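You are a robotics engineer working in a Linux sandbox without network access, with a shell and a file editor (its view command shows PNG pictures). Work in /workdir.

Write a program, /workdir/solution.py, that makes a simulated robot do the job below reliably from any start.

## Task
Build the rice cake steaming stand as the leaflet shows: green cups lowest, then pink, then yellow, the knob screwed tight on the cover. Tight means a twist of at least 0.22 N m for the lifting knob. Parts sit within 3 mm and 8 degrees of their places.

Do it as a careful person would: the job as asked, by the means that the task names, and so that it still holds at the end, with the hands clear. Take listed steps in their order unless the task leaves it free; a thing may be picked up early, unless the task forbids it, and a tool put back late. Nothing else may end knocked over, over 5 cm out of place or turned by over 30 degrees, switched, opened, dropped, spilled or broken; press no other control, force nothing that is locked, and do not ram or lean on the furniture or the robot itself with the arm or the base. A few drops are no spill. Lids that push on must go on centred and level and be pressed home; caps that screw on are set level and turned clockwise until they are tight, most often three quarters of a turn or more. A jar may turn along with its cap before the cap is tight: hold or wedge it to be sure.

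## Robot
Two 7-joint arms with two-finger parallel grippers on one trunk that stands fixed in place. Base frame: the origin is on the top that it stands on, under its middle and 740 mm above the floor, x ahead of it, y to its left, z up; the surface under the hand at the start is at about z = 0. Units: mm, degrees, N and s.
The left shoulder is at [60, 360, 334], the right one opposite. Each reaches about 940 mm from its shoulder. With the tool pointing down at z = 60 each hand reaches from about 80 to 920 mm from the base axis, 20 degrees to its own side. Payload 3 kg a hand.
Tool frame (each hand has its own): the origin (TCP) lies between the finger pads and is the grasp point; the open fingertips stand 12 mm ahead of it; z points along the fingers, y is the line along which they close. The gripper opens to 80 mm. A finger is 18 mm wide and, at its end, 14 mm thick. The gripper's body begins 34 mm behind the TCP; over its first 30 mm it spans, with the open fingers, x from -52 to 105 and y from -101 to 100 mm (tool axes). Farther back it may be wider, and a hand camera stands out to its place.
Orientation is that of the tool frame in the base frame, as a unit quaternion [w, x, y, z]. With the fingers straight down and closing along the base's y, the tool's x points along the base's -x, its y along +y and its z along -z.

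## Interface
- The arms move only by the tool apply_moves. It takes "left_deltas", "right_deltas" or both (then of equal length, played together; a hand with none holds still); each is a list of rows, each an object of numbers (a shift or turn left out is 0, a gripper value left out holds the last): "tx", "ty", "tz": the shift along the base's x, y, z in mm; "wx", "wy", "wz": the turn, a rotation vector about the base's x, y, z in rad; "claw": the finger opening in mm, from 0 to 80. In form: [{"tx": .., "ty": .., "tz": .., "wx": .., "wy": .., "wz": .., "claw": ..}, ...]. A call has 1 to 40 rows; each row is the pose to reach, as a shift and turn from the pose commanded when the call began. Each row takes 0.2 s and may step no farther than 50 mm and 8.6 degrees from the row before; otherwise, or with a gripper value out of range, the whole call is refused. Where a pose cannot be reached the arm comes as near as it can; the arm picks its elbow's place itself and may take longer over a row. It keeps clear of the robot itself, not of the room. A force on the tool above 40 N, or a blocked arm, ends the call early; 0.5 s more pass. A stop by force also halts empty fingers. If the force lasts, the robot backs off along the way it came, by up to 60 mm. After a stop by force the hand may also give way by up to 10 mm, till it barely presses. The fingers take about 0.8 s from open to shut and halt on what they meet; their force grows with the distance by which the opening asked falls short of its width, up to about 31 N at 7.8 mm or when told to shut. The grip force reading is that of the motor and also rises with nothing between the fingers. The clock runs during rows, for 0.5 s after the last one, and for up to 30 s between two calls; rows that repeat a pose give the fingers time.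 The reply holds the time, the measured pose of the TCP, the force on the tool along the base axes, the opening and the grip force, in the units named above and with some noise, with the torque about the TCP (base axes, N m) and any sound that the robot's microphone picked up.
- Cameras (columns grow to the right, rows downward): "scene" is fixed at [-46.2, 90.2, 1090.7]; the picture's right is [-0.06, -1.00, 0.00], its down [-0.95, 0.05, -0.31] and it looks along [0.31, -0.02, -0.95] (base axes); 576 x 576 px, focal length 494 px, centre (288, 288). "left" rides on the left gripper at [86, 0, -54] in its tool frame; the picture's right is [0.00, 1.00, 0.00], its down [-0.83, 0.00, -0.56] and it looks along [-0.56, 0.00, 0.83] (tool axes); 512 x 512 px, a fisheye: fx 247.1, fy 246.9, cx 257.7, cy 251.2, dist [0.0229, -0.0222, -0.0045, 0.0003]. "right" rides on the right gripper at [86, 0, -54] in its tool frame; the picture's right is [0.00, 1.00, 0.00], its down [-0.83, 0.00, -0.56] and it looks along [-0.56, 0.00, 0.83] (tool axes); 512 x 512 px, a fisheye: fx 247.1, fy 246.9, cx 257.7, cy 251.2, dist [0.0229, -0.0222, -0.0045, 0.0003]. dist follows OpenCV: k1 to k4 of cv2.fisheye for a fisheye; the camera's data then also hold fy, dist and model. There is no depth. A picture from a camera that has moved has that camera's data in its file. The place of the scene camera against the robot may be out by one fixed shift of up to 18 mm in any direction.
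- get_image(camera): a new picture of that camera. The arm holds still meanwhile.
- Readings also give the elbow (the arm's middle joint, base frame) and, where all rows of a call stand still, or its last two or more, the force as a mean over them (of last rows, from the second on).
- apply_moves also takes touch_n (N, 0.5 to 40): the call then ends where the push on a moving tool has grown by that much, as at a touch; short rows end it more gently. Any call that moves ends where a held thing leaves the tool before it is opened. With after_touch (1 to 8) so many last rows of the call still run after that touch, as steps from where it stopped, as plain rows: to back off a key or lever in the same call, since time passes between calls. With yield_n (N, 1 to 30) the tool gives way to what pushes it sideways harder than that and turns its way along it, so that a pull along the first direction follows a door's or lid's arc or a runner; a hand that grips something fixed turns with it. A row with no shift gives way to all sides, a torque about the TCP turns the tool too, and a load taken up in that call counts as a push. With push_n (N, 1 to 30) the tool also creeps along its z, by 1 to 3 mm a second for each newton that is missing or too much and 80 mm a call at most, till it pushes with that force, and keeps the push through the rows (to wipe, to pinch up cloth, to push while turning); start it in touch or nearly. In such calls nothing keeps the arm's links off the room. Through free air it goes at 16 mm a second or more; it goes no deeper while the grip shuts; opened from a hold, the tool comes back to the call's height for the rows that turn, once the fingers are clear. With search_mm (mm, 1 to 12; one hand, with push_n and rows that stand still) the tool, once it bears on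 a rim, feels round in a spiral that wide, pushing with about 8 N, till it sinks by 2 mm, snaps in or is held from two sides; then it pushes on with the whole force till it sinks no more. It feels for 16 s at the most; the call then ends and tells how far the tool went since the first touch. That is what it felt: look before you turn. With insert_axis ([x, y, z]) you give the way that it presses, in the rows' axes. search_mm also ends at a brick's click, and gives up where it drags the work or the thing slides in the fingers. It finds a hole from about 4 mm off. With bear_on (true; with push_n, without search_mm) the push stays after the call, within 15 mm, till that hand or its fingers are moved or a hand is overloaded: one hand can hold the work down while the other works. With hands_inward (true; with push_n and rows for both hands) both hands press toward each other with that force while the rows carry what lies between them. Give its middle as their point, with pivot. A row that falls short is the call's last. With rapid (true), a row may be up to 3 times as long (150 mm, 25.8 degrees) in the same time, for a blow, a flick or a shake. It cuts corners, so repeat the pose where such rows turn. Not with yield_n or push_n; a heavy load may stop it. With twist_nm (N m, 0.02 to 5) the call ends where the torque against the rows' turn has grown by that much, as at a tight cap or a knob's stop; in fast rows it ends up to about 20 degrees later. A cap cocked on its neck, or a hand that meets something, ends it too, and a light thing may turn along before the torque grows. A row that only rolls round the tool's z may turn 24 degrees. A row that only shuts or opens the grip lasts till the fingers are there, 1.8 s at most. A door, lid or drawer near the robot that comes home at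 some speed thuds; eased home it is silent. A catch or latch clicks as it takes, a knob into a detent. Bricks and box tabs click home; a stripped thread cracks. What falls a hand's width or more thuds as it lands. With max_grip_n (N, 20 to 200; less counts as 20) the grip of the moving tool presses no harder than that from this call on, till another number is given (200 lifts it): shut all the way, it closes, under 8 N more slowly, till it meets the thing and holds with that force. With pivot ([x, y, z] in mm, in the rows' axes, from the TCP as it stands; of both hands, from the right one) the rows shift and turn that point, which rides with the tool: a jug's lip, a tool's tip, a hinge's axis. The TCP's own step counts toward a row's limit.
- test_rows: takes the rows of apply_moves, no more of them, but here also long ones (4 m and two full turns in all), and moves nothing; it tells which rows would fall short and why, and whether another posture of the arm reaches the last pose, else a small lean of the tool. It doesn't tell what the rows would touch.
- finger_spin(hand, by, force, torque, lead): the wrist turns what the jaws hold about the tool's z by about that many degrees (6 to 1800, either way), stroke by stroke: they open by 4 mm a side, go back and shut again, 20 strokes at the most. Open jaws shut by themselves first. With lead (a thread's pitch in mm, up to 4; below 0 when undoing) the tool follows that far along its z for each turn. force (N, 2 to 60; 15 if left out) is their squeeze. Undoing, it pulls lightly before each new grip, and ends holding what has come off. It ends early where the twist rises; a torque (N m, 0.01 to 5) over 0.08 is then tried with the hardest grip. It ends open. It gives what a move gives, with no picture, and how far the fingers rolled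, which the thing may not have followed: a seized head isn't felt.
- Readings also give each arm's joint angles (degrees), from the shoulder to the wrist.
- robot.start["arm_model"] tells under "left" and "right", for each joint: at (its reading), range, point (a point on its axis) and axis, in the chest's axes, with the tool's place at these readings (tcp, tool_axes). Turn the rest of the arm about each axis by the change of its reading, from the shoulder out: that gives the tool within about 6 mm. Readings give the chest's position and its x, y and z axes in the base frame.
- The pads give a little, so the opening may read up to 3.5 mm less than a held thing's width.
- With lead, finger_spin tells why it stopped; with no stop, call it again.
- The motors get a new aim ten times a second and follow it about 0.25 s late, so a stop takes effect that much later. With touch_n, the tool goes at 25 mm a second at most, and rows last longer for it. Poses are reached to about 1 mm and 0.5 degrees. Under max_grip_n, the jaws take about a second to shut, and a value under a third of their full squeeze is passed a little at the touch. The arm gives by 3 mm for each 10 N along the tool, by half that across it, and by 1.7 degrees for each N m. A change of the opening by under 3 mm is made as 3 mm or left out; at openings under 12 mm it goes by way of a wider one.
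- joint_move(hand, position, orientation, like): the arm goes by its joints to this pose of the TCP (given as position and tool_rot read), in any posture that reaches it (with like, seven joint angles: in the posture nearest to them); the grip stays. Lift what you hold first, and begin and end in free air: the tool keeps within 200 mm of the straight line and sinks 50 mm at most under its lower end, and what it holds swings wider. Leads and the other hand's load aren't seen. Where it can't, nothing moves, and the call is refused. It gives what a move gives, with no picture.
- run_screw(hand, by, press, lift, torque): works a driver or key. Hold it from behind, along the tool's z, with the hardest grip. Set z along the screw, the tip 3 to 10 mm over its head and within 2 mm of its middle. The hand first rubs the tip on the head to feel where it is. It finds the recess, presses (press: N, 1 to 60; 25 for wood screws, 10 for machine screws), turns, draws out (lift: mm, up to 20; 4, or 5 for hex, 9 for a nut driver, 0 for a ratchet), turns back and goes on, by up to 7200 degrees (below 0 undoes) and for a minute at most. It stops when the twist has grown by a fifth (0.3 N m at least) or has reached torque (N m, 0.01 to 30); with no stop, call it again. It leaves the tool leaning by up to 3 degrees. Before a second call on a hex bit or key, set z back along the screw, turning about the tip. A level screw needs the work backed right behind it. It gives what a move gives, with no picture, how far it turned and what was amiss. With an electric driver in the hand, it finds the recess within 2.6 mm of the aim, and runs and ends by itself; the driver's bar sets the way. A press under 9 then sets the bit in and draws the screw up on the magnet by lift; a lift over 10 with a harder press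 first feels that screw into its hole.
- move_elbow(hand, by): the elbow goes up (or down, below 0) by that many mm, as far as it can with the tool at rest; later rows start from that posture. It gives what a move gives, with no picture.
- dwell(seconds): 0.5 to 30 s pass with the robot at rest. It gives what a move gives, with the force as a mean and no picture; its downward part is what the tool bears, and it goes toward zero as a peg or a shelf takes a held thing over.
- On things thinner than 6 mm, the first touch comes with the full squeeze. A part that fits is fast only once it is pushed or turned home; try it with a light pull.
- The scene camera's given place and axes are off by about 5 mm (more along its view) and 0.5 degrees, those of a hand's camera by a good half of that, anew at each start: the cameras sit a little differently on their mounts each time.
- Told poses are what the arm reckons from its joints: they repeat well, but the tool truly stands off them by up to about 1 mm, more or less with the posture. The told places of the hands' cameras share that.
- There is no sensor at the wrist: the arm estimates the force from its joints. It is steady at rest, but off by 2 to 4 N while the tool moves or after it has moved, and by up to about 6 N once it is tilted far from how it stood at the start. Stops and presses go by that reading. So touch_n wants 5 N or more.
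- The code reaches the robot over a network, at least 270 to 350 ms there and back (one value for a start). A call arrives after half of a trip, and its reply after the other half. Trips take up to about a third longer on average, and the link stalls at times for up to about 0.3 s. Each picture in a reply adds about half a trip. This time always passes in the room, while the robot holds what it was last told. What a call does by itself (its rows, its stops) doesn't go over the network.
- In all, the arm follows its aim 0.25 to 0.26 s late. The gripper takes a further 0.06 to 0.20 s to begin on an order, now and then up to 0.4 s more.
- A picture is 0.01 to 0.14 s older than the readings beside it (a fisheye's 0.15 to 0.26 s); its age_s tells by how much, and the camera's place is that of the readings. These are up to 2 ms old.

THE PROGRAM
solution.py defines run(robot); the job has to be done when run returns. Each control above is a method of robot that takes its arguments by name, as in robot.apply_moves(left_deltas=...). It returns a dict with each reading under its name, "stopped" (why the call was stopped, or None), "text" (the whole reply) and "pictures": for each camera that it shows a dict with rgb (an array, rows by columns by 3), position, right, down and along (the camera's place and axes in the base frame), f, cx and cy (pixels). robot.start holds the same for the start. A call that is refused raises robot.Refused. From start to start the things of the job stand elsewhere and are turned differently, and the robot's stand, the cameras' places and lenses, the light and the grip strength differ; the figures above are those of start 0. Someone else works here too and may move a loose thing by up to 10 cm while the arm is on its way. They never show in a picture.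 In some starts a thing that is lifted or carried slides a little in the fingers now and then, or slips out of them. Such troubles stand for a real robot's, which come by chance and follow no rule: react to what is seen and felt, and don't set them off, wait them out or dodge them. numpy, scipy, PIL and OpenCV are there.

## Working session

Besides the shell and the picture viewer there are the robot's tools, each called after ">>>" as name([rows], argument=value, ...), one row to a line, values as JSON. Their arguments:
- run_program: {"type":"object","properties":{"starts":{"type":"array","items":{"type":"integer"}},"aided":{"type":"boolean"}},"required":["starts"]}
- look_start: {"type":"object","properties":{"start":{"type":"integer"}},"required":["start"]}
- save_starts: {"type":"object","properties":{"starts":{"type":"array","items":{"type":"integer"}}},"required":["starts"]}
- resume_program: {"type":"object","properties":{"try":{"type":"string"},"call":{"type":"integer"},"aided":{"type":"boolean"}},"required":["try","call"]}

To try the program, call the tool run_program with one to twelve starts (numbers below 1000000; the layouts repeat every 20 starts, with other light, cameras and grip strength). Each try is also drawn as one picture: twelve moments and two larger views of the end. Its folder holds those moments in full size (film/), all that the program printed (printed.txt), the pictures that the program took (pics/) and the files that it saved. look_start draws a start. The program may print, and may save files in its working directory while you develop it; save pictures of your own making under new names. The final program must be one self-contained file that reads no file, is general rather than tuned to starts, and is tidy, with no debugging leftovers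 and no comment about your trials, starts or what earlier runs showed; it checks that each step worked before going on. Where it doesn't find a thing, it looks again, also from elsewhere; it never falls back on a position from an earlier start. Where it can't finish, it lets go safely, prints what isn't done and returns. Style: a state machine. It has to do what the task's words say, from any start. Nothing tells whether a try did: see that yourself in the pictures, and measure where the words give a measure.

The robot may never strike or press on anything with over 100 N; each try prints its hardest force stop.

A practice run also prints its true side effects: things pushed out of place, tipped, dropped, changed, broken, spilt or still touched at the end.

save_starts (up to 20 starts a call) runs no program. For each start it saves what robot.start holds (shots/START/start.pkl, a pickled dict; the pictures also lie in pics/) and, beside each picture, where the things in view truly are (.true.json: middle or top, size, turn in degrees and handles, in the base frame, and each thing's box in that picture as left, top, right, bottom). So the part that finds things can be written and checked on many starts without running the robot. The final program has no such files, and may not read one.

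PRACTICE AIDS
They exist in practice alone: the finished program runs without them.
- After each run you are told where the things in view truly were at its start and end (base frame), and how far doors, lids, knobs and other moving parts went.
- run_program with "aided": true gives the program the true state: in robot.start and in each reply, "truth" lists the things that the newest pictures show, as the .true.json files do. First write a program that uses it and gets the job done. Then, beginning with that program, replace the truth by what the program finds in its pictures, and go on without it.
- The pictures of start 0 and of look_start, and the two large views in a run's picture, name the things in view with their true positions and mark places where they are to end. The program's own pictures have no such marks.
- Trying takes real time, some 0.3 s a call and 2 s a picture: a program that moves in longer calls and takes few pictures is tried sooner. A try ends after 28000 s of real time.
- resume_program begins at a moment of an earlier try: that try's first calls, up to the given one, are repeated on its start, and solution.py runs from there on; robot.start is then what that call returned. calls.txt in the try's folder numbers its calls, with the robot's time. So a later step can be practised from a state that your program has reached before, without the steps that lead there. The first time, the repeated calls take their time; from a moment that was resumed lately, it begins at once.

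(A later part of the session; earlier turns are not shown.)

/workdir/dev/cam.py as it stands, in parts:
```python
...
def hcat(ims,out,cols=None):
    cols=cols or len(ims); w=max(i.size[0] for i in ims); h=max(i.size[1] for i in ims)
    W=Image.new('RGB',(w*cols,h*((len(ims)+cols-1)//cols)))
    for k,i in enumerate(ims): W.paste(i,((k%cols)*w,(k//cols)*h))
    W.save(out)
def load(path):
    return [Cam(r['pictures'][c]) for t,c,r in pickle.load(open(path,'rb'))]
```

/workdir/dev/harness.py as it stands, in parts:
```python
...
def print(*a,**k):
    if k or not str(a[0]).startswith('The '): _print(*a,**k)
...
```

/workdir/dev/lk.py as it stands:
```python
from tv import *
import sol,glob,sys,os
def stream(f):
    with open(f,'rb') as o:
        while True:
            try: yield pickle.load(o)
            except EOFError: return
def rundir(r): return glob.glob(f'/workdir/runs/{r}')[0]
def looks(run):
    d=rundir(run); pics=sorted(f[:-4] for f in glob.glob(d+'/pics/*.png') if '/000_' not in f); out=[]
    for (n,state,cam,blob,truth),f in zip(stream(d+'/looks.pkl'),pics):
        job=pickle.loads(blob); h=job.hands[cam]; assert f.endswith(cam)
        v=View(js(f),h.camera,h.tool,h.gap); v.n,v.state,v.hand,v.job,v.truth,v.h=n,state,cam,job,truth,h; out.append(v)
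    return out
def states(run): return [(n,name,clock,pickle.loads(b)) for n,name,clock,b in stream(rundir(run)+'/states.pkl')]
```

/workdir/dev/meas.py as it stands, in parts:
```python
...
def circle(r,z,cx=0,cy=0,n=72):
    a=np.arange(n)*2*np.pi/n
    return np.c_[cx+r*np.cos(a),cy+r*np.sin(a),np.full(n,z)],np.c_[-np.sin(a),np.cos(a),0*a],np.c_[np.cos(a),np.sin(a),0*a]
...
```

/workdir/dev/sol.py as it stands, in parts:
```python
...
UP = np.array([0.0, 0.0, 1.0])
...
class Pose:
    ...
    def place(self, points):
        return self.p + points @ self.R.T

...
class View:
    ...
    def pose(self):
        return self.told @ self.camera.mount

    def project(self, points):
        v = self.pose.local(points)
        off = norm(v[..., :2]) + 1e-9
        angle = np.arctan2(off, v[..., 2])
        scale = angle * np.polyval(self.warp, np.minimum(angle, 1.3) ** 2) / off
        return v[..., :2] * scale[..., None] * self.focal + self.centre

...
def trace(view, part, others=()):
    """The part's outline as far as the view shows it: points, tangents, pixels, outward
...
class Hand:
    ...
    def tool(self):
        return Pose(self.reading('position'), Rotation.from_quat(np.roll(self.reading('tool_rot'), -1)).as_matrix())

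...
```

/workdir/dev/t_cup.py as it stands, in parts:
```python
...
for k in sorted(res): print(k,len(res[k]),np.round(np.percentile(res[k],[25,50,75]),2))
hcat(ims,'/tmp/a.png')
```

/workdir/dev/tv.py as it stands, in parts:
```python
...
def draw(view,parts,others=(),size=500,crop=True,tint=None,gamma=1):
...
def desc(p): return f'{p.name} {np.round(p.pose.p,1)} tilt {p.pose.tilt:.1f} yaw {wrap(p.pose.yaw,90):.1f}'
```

>>> run_program(starts=[2,3,14,15,19], aided=true)

```text
start 2: the program ran to its end; ended at 613 s after 329 calls; force stops 0; side effects: ss tier0 is still touched; picture: runs/013_start2/film.png
truly, at the start (base frame, mm): steaming tier middle [243.0, 320.0, 36.0], turned 79.0 degrees; green cake cup middle [391.0, -211.0, 29.0], turned 97.0 degrees; green cake cup middle [191.0, -107.0, 15.0], turned -162.0 degrees; green cake cup middle [459.0, -487.0, 16.0], turned 7.0 degrees; green cake cup middle [209.0, -480.0, 16.0], turned -69.0 degrees; steaming tier middle [533.0, 352.0, 36.0], turned 127.0 degrees; pink cake cup middle [510.0, -292.0, 29.0], turned 11.0 degrees; pink cake cup middle [266.0, -194.0, 29.0], turned 144.0 degrees; pink cake cup middle [362.0, -446.0, 29.0], turned 51.0 degrees; pink cake cup middle [454.0, -119.0, 29.0], turned -163.0 degrees; steaming tier middle [295.0, 118.0, 36.0], turned -90.0 degrees; yellow cake cup middle [293.0, -278.0, 29.0], turned -147.0 degrees; yellow cake cup middle [460.0, -395.0, 29.0], turned -75.0 degrees; yellow cake cup middle [442.0, -327.0, 29.0], turned -66.0 degrees; yellow cake cup middle [341.0, -355.0, 29.0], turned -159.0 degrees; drip cover middle [504.0, 116.0, 25.0], turned 89.0 degrees
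truly, at the end (base frame, mm): steaming tier middle [306.0, -53.0, 211.0], turned 91.0 degrees; green cake cup middle [339.0, -84.0, 42.0], turned 61.0 degrees; green cake cup middle [271.0, -83.0, 42.0], turned -158.0 degrees; green cake cup middle [273.0, -16.0, 42.0], turned -126.0 degrees; steaming tier middle [305.0, -50.0, 102.0], turned 89.0 degrees; pink cake cup middle [273.0, -16.0, 86.0], turned -14.0 degrees; pink cake cup middle [271.0, -83.0, 86.0], turned 106.0 degrees; pink cake cup middle [339.0, -18.0, 86.0], turned 125.0 degrees; pink cake cup middle [337.0, -84.0, 86.0], turned -140.0 degrees; steaming tier middle [306.0, -50.0, 58.0], turned -91.0 degrees; yellow cake cup middle [293.0, -278.0, 29.0], turned -147.0 degrees; yellow cake cup middle [460.0, -395.0, 29.0], turned -75.0 degrees; yellow cake cup middle [442.0, -327.0, 29.0], turned -66.0 degrees; yellow cake cup middle [341.0, -355.0, 29.0], turned -159.0 degrees; drip cover middle [504.0, 116.0, 25.0], turned 89.0 degrees; lifting knob middle [519.0, -49.0, 28.0], turned 13.0 degrees
Setback: something slipped out of the right hand.
Setback: the tier did not go over the rod.
Setback: the tier did not go over the rod.
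Setback: the tier did not go over the rod.
Setback: the tier did not go over the rod.
Setback: the tier did not go over the rod.
Setback: the tier did not go over the rod.
Setback: the tier did not go over the rod.
Setback: the tier did not go over the rod.
Setback: the tier did not go over the rod.
Setback: the tier did not go over the rod.
Not done: tier, yellow cup, yellow cup, yellow cup, yellow cup, cover, knob
calls 329 clock 613.1 real 862 cpu 48 step 11

start 3: the program ran to its end; ended at 1021 s after 463 calls; force stops 0; side effects: none; picture: runs/013_start3/film.png
truly, at the start (base frame, mm): steaming tier middle [279.0, 385.0, 36.0], turned -176.0 degrees; green cake cup middle [370.0, -163.0, 29.0], turned -90.0 degrees; green cake cup middle [232.0, -67.0, 29.0], turned -88.0 degrees; green cake cup middle [509.0, -251.0, 29.0], turned 90.0 degrees; green cake cup middle [197.0, -279.0, 16.0], turned 41.0 degrees; steaming tier middle [464.0, 348.0, 36.0], turned 84.0 degrees; pink cake cup middle [455.0, -85.0, 29.0], turned -90.0 degrees; pink cake cup middle [198.0, -186.0, 16.0], turned 170.0 degrees; pink cake cup middle [409.0, -403.0, 15.0], turned -84.0 degrees; pink cake cup middle [431.0, -163.0, 29.0], turned -94.0 degrees; steaming tier middle [295.0, 218.0, 36.0], turned -90.0 degrees; yellow cake cup middle [200.0, -354.0, 19.0], turned -17.0 degrees; yellow cake cup middle [479.0, -308.0, 29.0], turned -173.0 degrees; yellow cake cup middle [370.0, -85.0, 29.0], turned -90.0 degrees; yellow cake cup middle [372.0, -278.0, 29.0], turned 71.0 degrees; drip cover middle [503.0, 174.0, 25.0], turned 6.0 degrees
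truly, at the end (base frame, mm): steaming tier middle [279.0, 385.0, 36.0], turned -176.0 degrees; green cake cup middle [341.0, 81.0, 42.0], turned 171.0 degrees; green cake cup middle [274.0, 87.0, 42.0], turned 89.0 degrees; green cake cup middle [269.0, 19.0, 42.0], turned -48.0 degrees; steaming tier middle [305.0, 50.0, 102.0], turned 92.0 degrees; pink cake cup middle [270.0, 82.0, 86.0], turned -33.0 degrees; pink cake cup middle [272.0, 16.0, 86.0], turned 87.0 degrees; pink cake cup middle [339.0, 19.0, 86.0], turned -67.0 degrees; pink cake cup middle [336.0, 85.0, 86.0], turned 13.0 degrees; steaming tier middle [305.0, 50.0, 58.0], turned -94.0 degrees; yellow cake cup middle [479.0, -308.0, 29.0], turned -173.0 degrees; yellow cake cup middle [370.0, -85.0, 29.0], turned -90.0 degrees; drip cover middle [503.0, 174.0, 25.0], turned 6.0 degrees; lifting knob middle [557.0, 46.0, 17.0], turned 94.0 degrees; stand foot middle [305.0, 50.0, 106.0], turned -90.0 degrees; steaming board middle [375.0, 50.0, 7.0], turned -90.0 degrees
Setback: the tier is not where it was.
Setback: the left hand fell short.
Setback: the tier did not go over the rod.
Setback: the right hand fell short.
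Setback: the right hand fell short.
Setback: the right hand fell short.
Setback: the right hand fell short.
Setback: the right hand fell short.
Setback: the right hand fell short.
Setback: the right hand fell short.
Setback: the right hand fell short.
Setback: the right hand fell short.
Setback: the right hand fell short.
Not done: tier, yellow cup, yellow cup, yellow cup, yellow cup, cover, knob
calls 463 clock 1020.4 real 1151 cpu 110 step 11

start 14: the program ran to its end; ended at 1300 s after 612 calls; force stops 0; side effects: none; picture: runs/013_start14/film.png
truly, at the start (base frame, mm): steaming tier middle [285.0, 380.0, 36.0], turned 96.0 degrees; green cake cup middle [350.0, -228.0, 29.0], turned -96.0 degrees; green cake cup middle [193.0, -144.0, 19.0], turned 42.0 degrees; green cake cup middle [448.0, -297.0, 29.0], turned -81.0 degrees; green cake cup middle [304.0, -438.0, 16.0], turned 98.0 degrees; steaming tier middle [541.0, 351.0, 35.0], turned -87.0 degrees; pink cake cup middle [447.0, -194.0, 29.0], turned 33.0 degrees; pink cake cup middle [199.0, -334.0, 19.0], turned -163.0 degrees; pink cake cup middle [481.0, -437.0, 16.0], turned -146.0 degrees; pink cake cup middle [457.0, -68.0, 29.0], turned -78.0 degrees; steaming tier middle [295.0, 168.0, 36.0], turned -90.0 degrees; yellow cake cup middle [247.0, -245.0, 29.0], turned -128.0 degrees; yellow cake cup middle [377.0, -303.0, 29.0], turned 16.0 degrees; yellow cake cup middle [371.0, -442.0, 19.0], turned 132.0 degrees; yellow cake cup middle [340.0, -111.0, 29.0], turned -57.0 degrees; drip cover middle [520.0, 148.0, 25.0], turned 14.0 degrees
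truly, at the end (base frame, mm): steaming tier middle [285.0, 380.0, 36.0], turned 96.0 degrees; green cake cup middle [273.0, -35.0, 42.0], turned 68.0 degrees; green cake cup middle [339.0, -47.0, 42.0], turned -50.0 degrees; green cake cup middle [283.0, 30.0, 42.0], turned -90.0 degrees; green cake cup middle [350.0, 19.0, 42.0], turned -166.0 degrees; steaming tier middle [311.0, -8.0, 102.0], turned -97.0 degrees; pink cake cup middle [283.0, 30.0, 86.0], turned 91.0 degrees; pink cake cup middle [348.0, 21.0, 86.0], turned -29.0 degrees; pink cake cup middle [340.0, -45.0, 86.0], turned -89.0 degrees; pink cake cup middle [274.0, -36.0, 86.0], turned 77.0 degrees; steaming tier middle [311.0, -8.0, 58.0], turned -99.0 degrees; yellow cake cup middle [247.0, -245.0, 29.0], turned -128.0 degrees; yellow cake cup middle [377.0, -303.0, 29.0], turned 16.0 degrees; yellow cake cup middle [371.0, -442.0, 19.0], turned 132.0 degrees; yellow cake cup middle [340.0, -111.0, 29.0], turned -57.0 degrees; drip cover middle [520.0, 148.0, 25.0], turned 14.0 degrees
Setback: the right hand fell short.
Setback: the right hand fell short.
Setback: the right hand fell short.
Setback: the right hand fell short.
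Setback: the cup did not go into its seat.
Setback: the cup did not go into its seat.
Setback: the cup did not go into its seat.
Setback: the cup did not go into its seat.
Setback: the cup did not go into its seat.
Setback: the right hand fell short.
Setback: the right hand fell short.
Setback: the right hand fell short.
Setback: the right hand fell short.
Setback: the right hand fell short.
Setback: the right hand fell short.
Setback: the right hand fell short.
Setback: the right hand fell short.
Setback: the right hand fell short.
Setback: the right hand fell short.
Not done: tier, yellow cup, yellow cup, yellow cup, yellow cup, cover, knob
calls 612 clock 1299.5 real 1509 cpu 148 step 11

start 15: the program ran to its end; ended at 1452 s after 711 calls; force stops 0; side effects: none; picture: runs/013_start15/film.png
truly, at the start (base frame, mm): steaming tier middle [237.0, 443.0, 36.0], turned -141.0 degrees; green cake cup middle [401.0, -140.0, 29.0], turned 102.0 degrees; green cake cup middle [288.0, -253.0, 29.0], turned 91.0 degrees; green cake cup middle [366.0, -392.0, 15.0], turned -39.0 degrees; green cake cup middle [191.0, -359.0, 19.0], turned 77.0 degrees; steaming tier middle [478.0, 391.0, 36.0], turned 5.0 degrees; pink cake cup middle [433.0, -60.0, 29.0], turned -87.0 degrees; pink cake cup middle [274.0, -339.0, 29.0], turned -113.0 degrees; pink cake cup middle [461.0, -397.0, 15.0], turned -11.0 degrees; pink cake cup middle [473.0, -124.0, 29.0], turned 19.0 degrees; steaming tier middle [216.0, 215.0, 36.0], turned 86.0 degrees; yellow cake cup middle [237.0, -99.0, 29.0], turned 64.0 degrees; yellow cake cup middle [443.0, -273.0, 29.0], turned 175.0 degrees; yellow cake cup middle [366.0, -69.0, 29.0], turned 73.0 degrees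; yellow cake cup middle [349.0, -277.0, 29.0], turned 8.0 degrees; drip cover middle [556.0, 152.0, 22.0], turned 158.0 degrees
truly, at the end (base frame, mm): steaming tier middle [305.0, 49.0, 146.0], turned 92.0 degrees; green cake cup middle [338.0, 17.0, 42.0], turned 23.0 degrees; steaming tier middle [306.0, 50.0, 102.0], turned 2.0 degrees; pink cake cup middle [341.0, 18.0, 86.0], turned 36.0 degrees; steaming tier middle [305.0, 50.0, 58.0], turned 90.0 degrees; yellow cake cup middle [340.0, 16.0, 130.0], turned -169.0 degrees; drip cover middle [305.0, 50.0, 179.0], turned 88.0 degrees; lifting knob middle [480.0, 10.0, 28.0], turned -54.0 degrees; steaming board middle [375.0, 50.0, 7.0], turned -90.0 degrees; steaming stand leaflet middle [645.0, -230.0, 133.0], turned -90.0 degrees
Setback: the left hand fell short.
Setback: the left hand fell short.
Setback: the left hand fell short.
Setback: the left arm finds no clear way.
Setback: the left arm finds no clear way.
Setback: the left arm finds no clear way.
Setback: the cup did not go into its seat.
Setback: the right hand fell short.
Setback: the tier did not go over the rod.
Setback: the tier did not go over the rod.
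Setback: the yellow cup is not where it was.
Setback: the part does not sit in its place.
Setback: the cover did not go over the rod.
Setback: the cover did not go over the rod.
Setback: the cover did not go over the rod.
Setback: the cover did not go over the rod.
Setback: the cover did not go over the rod.
Setback: the cover did not go over the rod.
Setback: the cover did not go over the rod.
Setback: the cover did not go over the rod.
"solution.py", line 1655, in g
    try: return f(self)
                ~^^^^^^
  File "solution.py", line 1471, in inspect
    found, sureness = identify(*part.sort, part.middle, views, others, floors, sure=1)
                      ~~~~~~~~^^^^^^^^^^^^^^^^^^^^^^^^^^^^^^^^^^^^^^^^^^^^^^^^^^^^^^^^
  File "solution.py", line 797, in identify
    for part, _ in tried(axes + [about_y(180)], 10, (8, 5, 3.5))[:3]:
                   ~~~~~^^^^^^^^^^^^^^^^^^^^^^^^^^^^^^^^^^^^^^^^
  File "solution.py", line 790, in tried
    fit([part], views, others, (12, 12, 3, tipping, tipping, 20), reaches)
    ~~~^^^^^^^^^^^^^^^^^^^^^^^^^^^^^^^^^^^^^^^^^^^^^^^^^^^^^^^^^^^^^^^^^^^
  File "solution.py", line 636, in fit
    points, planes = find_edges(view, part, others, reach)
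                     ~~~~~~~~~~^^^^^^^^^^^^^^^^^^^^^^^^^^^
  File "solution.py", line 601, in find_edges
    points, along, pixels, normals, ends = trace(view, part, others)
                                           ~~~~~^^^^^^^^^^^^^^^^^^^^
  File "solution.py", line 582, in trace
    seen = view.shows(points) & ~part.hides(points, eye, -1.2, True)
           ~~~~~~~~~~^^^^^^^^
  File "solution.py", line 448, in shows
    return np.where(between, read(self.frame, pixels), read(self.open, pixels)) > 0
                             ~~~~^^^^^^^^^^^^^^^^^^^^
  File "solution.py", line 488, in read
    grid = pixels.astype(np.float32).reshape(len(pixels), -1, 2)
ValueError: cannot reshape array of size 0 into shape (0,newaxis,2)

calls 711 clock 1451.7 real 1748 cpu 184 step 17

start 19: the program ran to its end; ended at 747 s after 414 calls; force stops 0; side effects: none; picture: runs/013_start19/film.png
truly, at the start (base frame, mm): steaming tier middle [255.0, 378.0, 35.0], turned -122.0 degrees; green cake cup middle [433.0, -127.0, 29.0], turned -173.0 degrees; green cake cup middle [231.0, -178.0, 29.0], turned -15.0 degrees; green cake cup middle [497.0, -356.0, 29.0], turned 75.0 degrees; green cake cup middle [285.0, -419.0, 29.0], turned -90.0 degrees; steaming tier middle [507.0, 328.0, 36.0], turned -152.0 degrees; pink cake cup middle [400.0, -191.0, 29.0], turned 173.0 degrees; pink cake cup middle [200.0, -467.0, 16.0], turned 179.0 degrees; pink cake cup middle [425.0, -493.0, 15.0], turned 146.0 degrees; pink cake cup middle [361.0, -270.0, 29.0], turned 129.0 degrees; steaming tier middle [205.0, 158.0, 35.0], turned -108.0 degrees; yellow cake cup middle [248.0, -351.0, 29.0], turned -131.0 degrees; yellow cake cup middle [455.0, -419.0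, 29.0], turned -90.0 degrees; yellow cake cup middle [357.0, -413.0, 29.0], turned 58.0 degrees; yellow cake cup middle [432.0, -324.0, 29.0], turned 17.0 degrees; drip cover middle [514.0, 101.0, 25.0], turned 89.0 degrees
truly, at the end (base frame, mm): steaming tier middle [305.0, -50.0, 146.0], turned -90.0 degrees; green cake cup middle [340.0, -82.0, 42.0], turned -146.0 degrees; green cake cup middle [274.0, -85.0, 42.0], turned 44.0 degrees; steaming tier middle [305.0, -50.0, 102.0], turned -178.0 degrees; pink cake cup middle [273.0, -84.0, 86.0], turned 73.0 degrees; pink cake cup middle [339.0, -13.0, 86.0], turned -45.0 degrees; pink cake cup middle [339.0, -81.0, 86.0], turned 86.0 degrees; steaming tier middle [305.0, -50.0, 58.0], turned -176.0 degrees; yellow cake cup middle [338.0, -84.0, 130.0], turned 124.0 degrees; yellow cake cup middle [339.0, -17.0, 130.0], turned 45.0 degrees; yellow cake cup middle [270.0, -85.0, 130.0], turned -78.0 degrees; drip cover middle [305.0, -50.0, 179.0], turned 95.0 degrees; lifting knob middle [475.0, -36.0, 28.0], turned 0.0 degrees; steaming board middle [375.0, -50.0, 7.0], turned -90.0 degrees; stand foot middle [305.0, -50.0, 106.0], turned -90.0 degrees; steaming stand leaflet middle [645.0, -330.0, 133.0], turned -90.0 degrees
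Setback: the tier did not go over the rod.
Setback: the cover did not go over the rod.
Setback: the cover did not go over the rod.
Setback: the cover did not go over the rod.
"solution.py", line 1655, in g
    try: return f(self)
                ~^^^^^^
  File "solution.py", line 1471, in inspect
    found, sureness = identify(*part.sort, part.middle, views, others, floors, sure=1)
                      ~~~~~~~~^^^^^^^^^^^^^^^^^^^^^^^^^^^^^^^^^^^^^^^^^^^^^^^^^^^^^^^^
  File "solution.py", line 797, in identify
    for part, _ in tried(axes + [about_y(180)], 10, (8, 5, 3.5))[:3]:
                   ~~~~~^^^^^^^^^^^^^^^^^^^^^^^^^^^^^^^^^^^^^^^^
  File "solution.py", line 790, in tried
    fit([part], views, others, (12, 12, 3, tipping, tipping, 20), reaches)
    ~~~^^^^^^^^^^^^^^^^^^^^^^^^^^^^^^^^^^^^^^^^^^^^^^^^^^^^^^^^^^^^^^^^^^^
  File "solution.py", line 636, in fit
    points, planes = find_edges(view, part, others, reach)
                     ~~~~~~~~~~^^^^^^^^^^^^^^^^^^^^^^^^^^^
  File "solution.py", line 601, in find_edges
    points, along, pixels, normals, ends = trace(view, part, others)
                                           ~~~~~^^^^^^^^^^^^^^^^^^^^
  File "solution.py", line 582, in trace
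    seen = view.shows(points) & ~part.hides(points, eye, -1.2, True)
           ~~~~~~~~~~^^^^^^^^
  File "solution.py", line 448, in shows
    return np.where(between, read(self.frame, pixels), read(self.open, pixels)) > 0
                             ~~~~^^^^^^^^^^^^^^^^^^^^
  File "solution.py", line 488, in read
    grid = pixels.astype(np.float32).reshape(len(pixels), -1, 2)
ValueError: cannot reshape array of size 0 into shape (0,newaxis,2)

calls 414 clock 746.0 real 986 cpu 50 step 17
```

```bash
cd /workdir/dev; cat > sb <<'EOF'
#!/bin/bash
# sb run pattern before [max]
./lg $1 | grep -m${4:-1} -B$3 "setback.*$2" | sed -E "s/stopped in row ([0-9]+) \(\w+ hand\): the force on the tool changed.*/STOP\1/; s/'//g; s/ T -?[0-9.]+//" | cut -c1-${W:-190}; echo
EOF
chmod +x sb; W=260 ./sb 013_start2 "over the rod" 34 1; ./sb 013_start2 "over the rod" 11 3 | tail -28; ./sb 013_start19 "over the rod" 9 4
```

```text
    load pink cup [11.9,-0.5,22.7] t157.6 y30.0 rod base [305.7,-49.6,14.3] t0.3 y-2.0 top tier [305.1,-49.6,81.1] t0.3 y-1.8
--- seat @245 step 10
246 475s apply r {tx: -1.13,ty: -1.89,tz: -22.55,wy: 0.01} -> [339.7,-18.9,121.0] [24,16,26,132,-5,56,-170] g 42.9 F [0.5,-0.1,0.2]
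247 477s apply r {tx: -0.93,ty: 0.31,tz: -19.15,wy: -0.01} -> [339.0,-18.1,102.1] [24,18,26,132,-7,54,-169] g 42.9 F [0.2,-0.9,0.8]
248 478s apply r {tx: -0.23,ty: -0.49,tz: -3.75} -> [338.9,-18.5,98.4] [24,19,25,132,-7,53,-168] g 42.9 F [0.1,0.4,0.3]
--- release @248 step 10
249 479s apply r {claw: 56.0} -> [338.9,-18.6,98.4] [24,19,25,132,-7,53,-168] g 55.9 F [0.1,0.4,0.7]
250 481s apply r {tx: -0.13,ty: 0.01,tz: 44.45,wx: 0.01} -> [338.1,-19.2,143.3] [23,12,27,133,-4,58,-171] g 55.9 F [-0.5,0.4,-1.0]
251 look right
    mark[find_placed] 0.85 pink cup [338.6,-17.7,70.5] t0.7 y-15.9
    pink cup [338.6,-17.7,72.3] t0.0 y-15.9
--- choose @251 step 11
--- approach @251 step 11
252 484s apply r {claw: 44.0} -> [338.1,-19.0,143.0] [23,12,27,133,-4,58,-171] g 44.0 F [-0.3,0.5,-1.1]
253 486s joint r [38,29,26,111,-6,53,-127] -> [318.6,164.7,134.6] [38,29,26,111,-7,53,-126] g 44.0 F [-0.2,-0.2,-0.8]
254 joint_move REFUSED it found no way there; nothing moved {hand: ,position: [243.5,320.4,110.0],like: [53.2,45.6,24.1,89.5,-9.4,47.9,-83.0],orientation: [-0.0,1.0,-0.2,-0.1]}
255 494s apply r {tx: -75.15,ty: 155.67,tz: -24.6,wx: 0.06,wy: -0.04,wz: -0.58} -> [243.4,320.0,110.1] [34,58,51,88,-39,55,-68] g 44.0 F [0.9,-0.7,-1.3]
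256 look right
    mark[approach] 1.00 tier [242.3,320.2,14.1] t0.0 y-11.2
    tier [242.3,320.2,14.1] t0.0 y-11.2
--- grasp @256 step 11
257 498s apply r {tx: -1.11,ty: 0.17,tz: -59.99,wx: -0.01} -> [241.9,320.3,50.0] [36,63,47,86,-41,51,-68] g 44.0 F [1.2,0.1,-1.2]
258 499s apply r {claw: 0.0} -> [242.0,320.2,50.2] [36,63,47,86,-41,51,-68] g 21.9 F [1.5,-0.4,-1.2]
259 500s apply r {tx: 1.45,ty: 0.17,tz: 59.8} -> [243.3,319.7,109.9] [34,58,50,88,-38,55,-68] g 21.9 F [0.6,-0.7,-3.1]
--- carry @259 step 11
260 502s joint r [33,49,46,98,-32,48,-66] -> [243.2,287.9,118.8] [33,48,46,98,-31,49,-67] g 21.9 F [0.1,0.1,-3.4]
261 504s joint r [34,11,37,127,-3,52,-96] -> [228.9,130.7,203.2] [33,11,37,126,-3,52,-96] g 21.9 F [0.2,-0.6,-1.5]
262 506s joint r [34,-27,27,156,26,56,-127] -> [212.9,-32.6,249.3] [33,-27,28,156,27,56,-127] g 21.9 F [0.7,-1.2,-2.6]
263 look right
    load tier [6.8,-0.2,34.0] t170.1 y6.7 rod base [305.8,-51.3,14.3] t0.3 y-1.4 top tier [305.4,-50.4,80.9] t0.4 y-0.9
--- thread @263 step 11
264 509s apply r {tx: 92.15,ty: -19.27,tz: -0.8,wz: 0.01} -> [304.5,-51.5,249.1] [26,-18,22,149,19,55,-135] g 21.9 F [-0.3,-0.8,-1.4]
265 510s apply r {tx: 0.55,ty: -0.37,tz: -12.6} -> [305.0,-52.5,236.4] [26,-17,22,150,18,53,-134] g 21.9 F [0.7,-0.5,-2.2]
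266 513s apply r {tx: 0.05,ty: 0.63,tz: -23.9} -> [304.7,-51.9,224.1] [26,-15,23,151,18,50,-134] g 21.9 F [0.0,1.0,-2.2] STOP8
!!! setback the tier did not go over the rod

265 510s apply r {tx: 0.55,ty: -0.37,tz: -12.6} -> [305.0,-52.5,236.4] [26,-17,22,150,18,53,-134] g 21.9 F [0.7,-0.5,-2.2]
266 513s apply r {tx: 0.05,ty: 0.63,tz: -23.9} -> [304.7,-51.9,224.1] [26,-15,23,151,18,50,-134] g 21.9 F [0.0,1.0,-2.2] STOP8
!!! setback the tier did not go over the rod
--- recover @266 step 11
267 515s apply r {tz: 24.27} -> [305.8,-51.9,247.7] [26,-18,22,149,18,55,-134] g 21.9 F [-0.5,0.5,-2.3]
--- carry @267 step 11
268 516s joint r [32,-38,29,157,28,63,-124] -> [202.8,-55.5,283.2] [32,-38,29,157,28,64,-124] g 21.9 F [1.1,-0.9,-2.2]
269 518s joint r [31,-28,31,156,28,57,-129] -> [212.4,-35.2,248.7] [31,-28,30,156,28,56,-129] g 21.9 F [0.3,-1.7,-1.5]
270 look right
    load tier [6.7,-0.1,34.9] t170.2 y10.4 rod base [306.1,-51.8,14.3] t0.3 y0.2 top tier [305.4,-50.8,80.8] t0.4 y-0.9
--- thread @270 step 11
271 521s apply r {tx: 93.25,ty: -17.22,tz: 0.65,wz: 0.03} -> [305.4,-52.6,249.1] [24,-19,24,149,19,55,-137] g 21.9 F [-0.5,0.0,-2.1]
272 522s apply r {tx: 0.25,ty: 0.18,tz: -11.75,wz: -0.01} -> [305.2,-52.0,238.0] [24,-17,25,150,19,53,-136] g 21.9 F [1.1,-0.6,-1.8]
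273 524s apply r {tx: 0.45,ty: -0.42,tz: -24.65} -> [304.6,-52.0,223.9] [24,-16,25,151,19,51,-136] g 21.9 F [1.5,0.9,-0.5] STOP8
!!! setback the tier did not go over the rod
--- recover @273 step 11
274 526s apply r {tz: 25.28} -> [304.8,-52.4,250.1] [24,-19,24,149,19,56,-136] g 21.9 F [0.8,-0.2,-4.2]
--- carry @274 step 11
275 528s joint r [30,-27,33,149,25,59,-128] -> [212.5,-4.3,278.3] [33,-26,30,150,24,59,-127] g 21.9 F [0.8,-0.6,-2.4]
276 529s joint r [31,-29,31,156,28,57,-131] -> [212.6,-38.8,248.8] [34,-28,28,156,27,56,-130] g 21.9 F [0.0,-0.1,-0.5]
277 look right
    load tier [7.0,-0.5,34.7] t170.1 y9.4 rod base [306.3,-51.7,14.3] t0.3 y0.3 top tier [305.5,-50.6,80.7] t0.5 y-0.9
--- thread @277 step 11
278 532s apply r {tx: 92.82,ty: -13.83,tz: 0.4} -> [304.3,-51.9,249.9] [26,-19,22,149,18,55,-136] g 21.9 F [0.5,0.0,-2.2]
279 533s apply r {tx: 1.12,ty: -0.73,tz: -12.7,wy: 0.01} -> [305.4,-52.5,237.7] [26,-17,22,150,19,53,-136] g 21.9 F [0.6,0.1,-1.9]
280 535s apply r {tx: 0.02,ty: -0.13,tz: -24.5,wx: -0.01} -> [305.3,-52.3,224.1] [26,-15,23,151,18,50,-136] g 21.9 F [0.4,0.3,0.5] STOP7
!!! setback the tier did not go over the rod

53 98s apply r {tx: 1.59,ty: 0.62,tz: 74.07,wx: -0.01} -> [203.8,158.9,122.0] [56,19,20,130,-30,33,-82] g 21.8 F [-1.7,-0.3,-3.2]
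--- carry @53 step 1
54 100s joint r [55,-10,7,143,2,47,-50] -> [271.6,39.9,249.8] [51,-10,11,143,3,47,-51] g 21.8 F [1.9,-2.2,-2.9]
55 look right
    load tier [0.7,0.5,35.9] t179.6 y42.3 rod base [304.8,-48.8,14.4] t0.2 y0.5 top base [304.8,-48.8,14.4] t0.2 y0.5
--- thread @55 step 1
56 102s apply r {tx: 33.26,ty: -88.06,tz: -0.06,wy: -0.01} -> [304.6,-49.0,249.3] [50,-20,1,153,1,46,-59] g 21.8 F [-1.9,-0.8,-2.3]
57 103s apply r {tx: 0.26,ty: 0.84,tz: -11.56,wz: 0.01} -> [305.0,-47.4,238.1] [50,-18,2,154,1,44,-59] g 21.8 F [0.0,-2.7,-2.7]
58 106s apply r {tx: -0.14,ty: -0.76,tz: -24.36} -> [305.5,-48.2,222.4] [50,-16,2,155,0,42,-59] g 21.8 F [0.4,-1.6,-3.3] STOP9
!!! setback the tier did not go over the rod
--
    load cover [-0.2,0.5,18.6] t179.9 y29.9 rod base [307.3,-50.5,14.4] t0.1 y0.3 top tier [306.5,-50.8,125.0] t0.1 y0.2
--- carry @376 step 16
377 687s joint l [49,10,5,122,-1,48,26] -> [390.7,-97.3,232.8] [48,10,6,122,-1,48,26] g 21.6 F [0.6,-0.7,-1.0]
378 look left
    load cover [-0.4,0.4,18.7] t179.9 y-43.8 rod base [307.5,-50.1,14.4] t0.1 y0.2 top tier [306.7,-50.2,125.1] t0.1 y-0.2
--- thread @378 step 16
379 689s apply l {tx: -83.62,ty: 47.0,tz: -0.17,wz: 0.1} -> [306.8,-50.3,232.2] [50,-4,8,139,1,44,35] g 21.6 F [-0.1,0.8,0.6]
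380 690s apply l {tx: 0.28,tz: -11.57} -> [307.4,-50.3,220.3] [50,-2,9,140,0,43,36] g 21.6 F [-0.4,0.6,-1.4]
381 693s apply l {tx: -0.32,tz: -23.67} -> [306.7,-50.2,204.4] [50,-1,9,140,0,40,36] g 21.6 F [-0.3,0.5,1.0] STOP9
!!! setback the cover did not go over the rod
--
--- carry @382 step 16
383 696s joint l [49,10,8,118,-2,52,46] -> [380.0,-120.3,249.5] [49,10,8,118,-2,51,46] g 21.6 F [-1.5,-1.5,-0.1]
384 698s joint l [46,9,7,123,-2,48,31] -> [395.2,-89.3,232.6] [46,9,8,123,-2,48,31] g 21.6 F [-0.1,0.0,-1.1]
385 look left
    load cover [-0.3,0.5,18.5] t179.7 y27.3 rod base [307.6,-50.0,14.4] t0.1 y-0.3 top tier [306.8,-50.3,125.2] t0.2 y-0.2
--- thread @385 step 16
386 700s apply l {tx: -87.99,ty: 39.0,tz: -0.22,wx: -0.01,wz: -0.02} -> [306.8,-49.4,232.2] [48,-4,11,139,1,44,34] g 21.6 F [0.6,-1.0,-1.4]
387 701s apply l {tx: 0.41,ty: -0.9,tz: -11.82} -> [307.3,-50.0,220.0] [48,-2,11,140,0,42,34] g 21.6 F [0.1,0.0,0.1]
388 704s apply l {tx: -0.09,ty: -0.3,tz: -23.62} -> [306.9,-50.3,204.1] [48,-1,11,140,0,40,35] g 21.6 F [0.5,0.0,-0.7] STOP9
!!! setback the cover did not go over the rod
--
--- carry @389 step 16
390 706s joint l [50,-6,-2,131,0,55,16] -> [396.9,-11.8,297.4] [42,-6,5,131,1,55,15] g 21.6 F [-0.2,-0.7,-1.5]
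391 708s joint l [47,9,6,123,-2,48,30] -> [394.1,-89.9,232.6] [45,9,9,123,-2,48,30] g 21.6 F [0.1,0.0,-0.6]
392 look left
    load cover [0.1,0.3,18.9] t178.7 y21.8 rod base [307.4,-49.9,14.4] t0.1 y0.3 top tier [306.7,-50.1,125.1] t0.2 y-0.3
--- thread @392 step 16
393 710s apply l {tx: -86.98,ty: 39.89,tz: 0.25,wx: -0.01,wy: -0.02,wz: 0.04} -> [307.3,-49.8,233.2] [47,-4,12,140,0,43,37] g 21.6 F [1.3,-1.5,-1.0]
394 711s apply l {tx: -0.18,ty: -0.21,tz: -12.35,wz: 0.01} -> [307.3,-50.3,220.8] [47,-3,12,140,0,41,38] g 21.6 F [0.1,-0.1,0.0]
395 714s apply l {tx: -0.18,ty: 0.29,tz: -23.95} -> [306.8,-50.5,204.7] [47,-1,12,141,-1,40,38] g 21.6 F [0.2,-0.3,-0.2] STOP9
!!! setback the cover did not go over the rod
```

```bash
cd /workdir/dev; cat > t_rod.py <<'EOF'
from lk import *
def after(run,v):
    return [j for n,name,c,j in S[run] if n>=v.n][0]
S={}; ims=[]
for run,ns in (('013_start2',(263,270)),('013_start19',(55,385))):
    L=looks(run); S[run]=states(run)
    for v in L:
        if v.n in ns:
            j=after(run,v); base=j.stack[0]; h=j.hands[v.hand]; load=replace(h.load,pose=v.tool@h.load.pose)
            print(v.n,desc(base),np.round(base.pose.place(171*UP),1),desc(load),np.round(v.pose.p),[(x['name'],x['centre'],x['yaw'],x['tilt']) for x in v.truth if 'cup' not in x['name'] and abs(x['centre'][1]+50)<90])
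            ims.append(draw(v,[base,load],[*j.parts,load],size=400,crop=False))
            c=v.project(base.pose.place(171*UP)); sz=50; sc=400/sz; lo=c-sz/2
            im=cv2.warpAffine(v.rgb.astype(np.uint8),np.array([[sc,0,-lo[0]*sc],[0,sc,-lo[1]*sc]]),(400,400),flags=cv2.INTER_CUBIC)
            for p in trace(v,base,[*j.parts,load])[2]: cv2.circle(im,tuple(np.round((p-lo)*sc).astype(int)),2,(255,0,255),-1)
            ims.append(Image.fromarray(im))
hcat(ims,'/tmp/a.png',4)
EOF
python3 t_rod.py
```

```text
263 base [305.8 -51.3  14.3] tilt 0.3 yaw -1.4 [306.  -52.2 185.3] tier [213.7 -32.6 214.6] tilt 0.1 yaw -2.0 [306. -51. 294.] [('steaming tier', [214.0, -33.0, 236.0], 88.0, 0), ('steaming tier', [305.0, -50.0, 102.0], 89.0, 0), ('steaming tier', [306.0, -50.0, 58.0], -91.0, 0), ('lifting knob', [519.0, -49.0, 28.0], 13.0, 0)]
270 base [306.1 -51.8  14.3] tilt 0.3 yaw 0.2 [306.4 -52.7 185.3] tier [213.  -35.2 213.2] tilt 0.1 yaw -1.5 [306. -53. 292.] [('steaming tier', [213.0, -35.0, 235.0], 88.0, 0), ('steaming tier', [305.0, -50.0, 102.0], 89.0, 0), ('steaming tier', [306.0, -50.0, 58.0], -91.0, 0), ('lifting knob', [519.0, -49.0, 28.0], 13.0, 0)]
55 base [304.8 -48.8  14.4] tilt 0.2 yaw 0.5 [304.9 -49.2 185.4] tier [271.2  39.2 213.9] tilt 0.5 yaw 0.7 [306. -41. 307.] [('steaming tier', [271.0, 39.0, 236.0], -179.0, 0)]
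385 base [307.6 -50.   14.4] tilt 0.1 yaw -0.3 [307.8 -50.  185.4] cover [395.7 -88.9 214.1] tilt 0.4 yaw 1.1 [316. -56. 280.] [('steaming tier', [305.0, -50.0, 146.0], -90.0, 0), ('steaming tier', [305.0, -50.0, 102.0], -178.0, 0), ('steaming tier', [305.0, -50.0, 58.0], -176.0, 0), ('drip cover', [394.0, -89.0, 225.0], 95.0, 0)]
```

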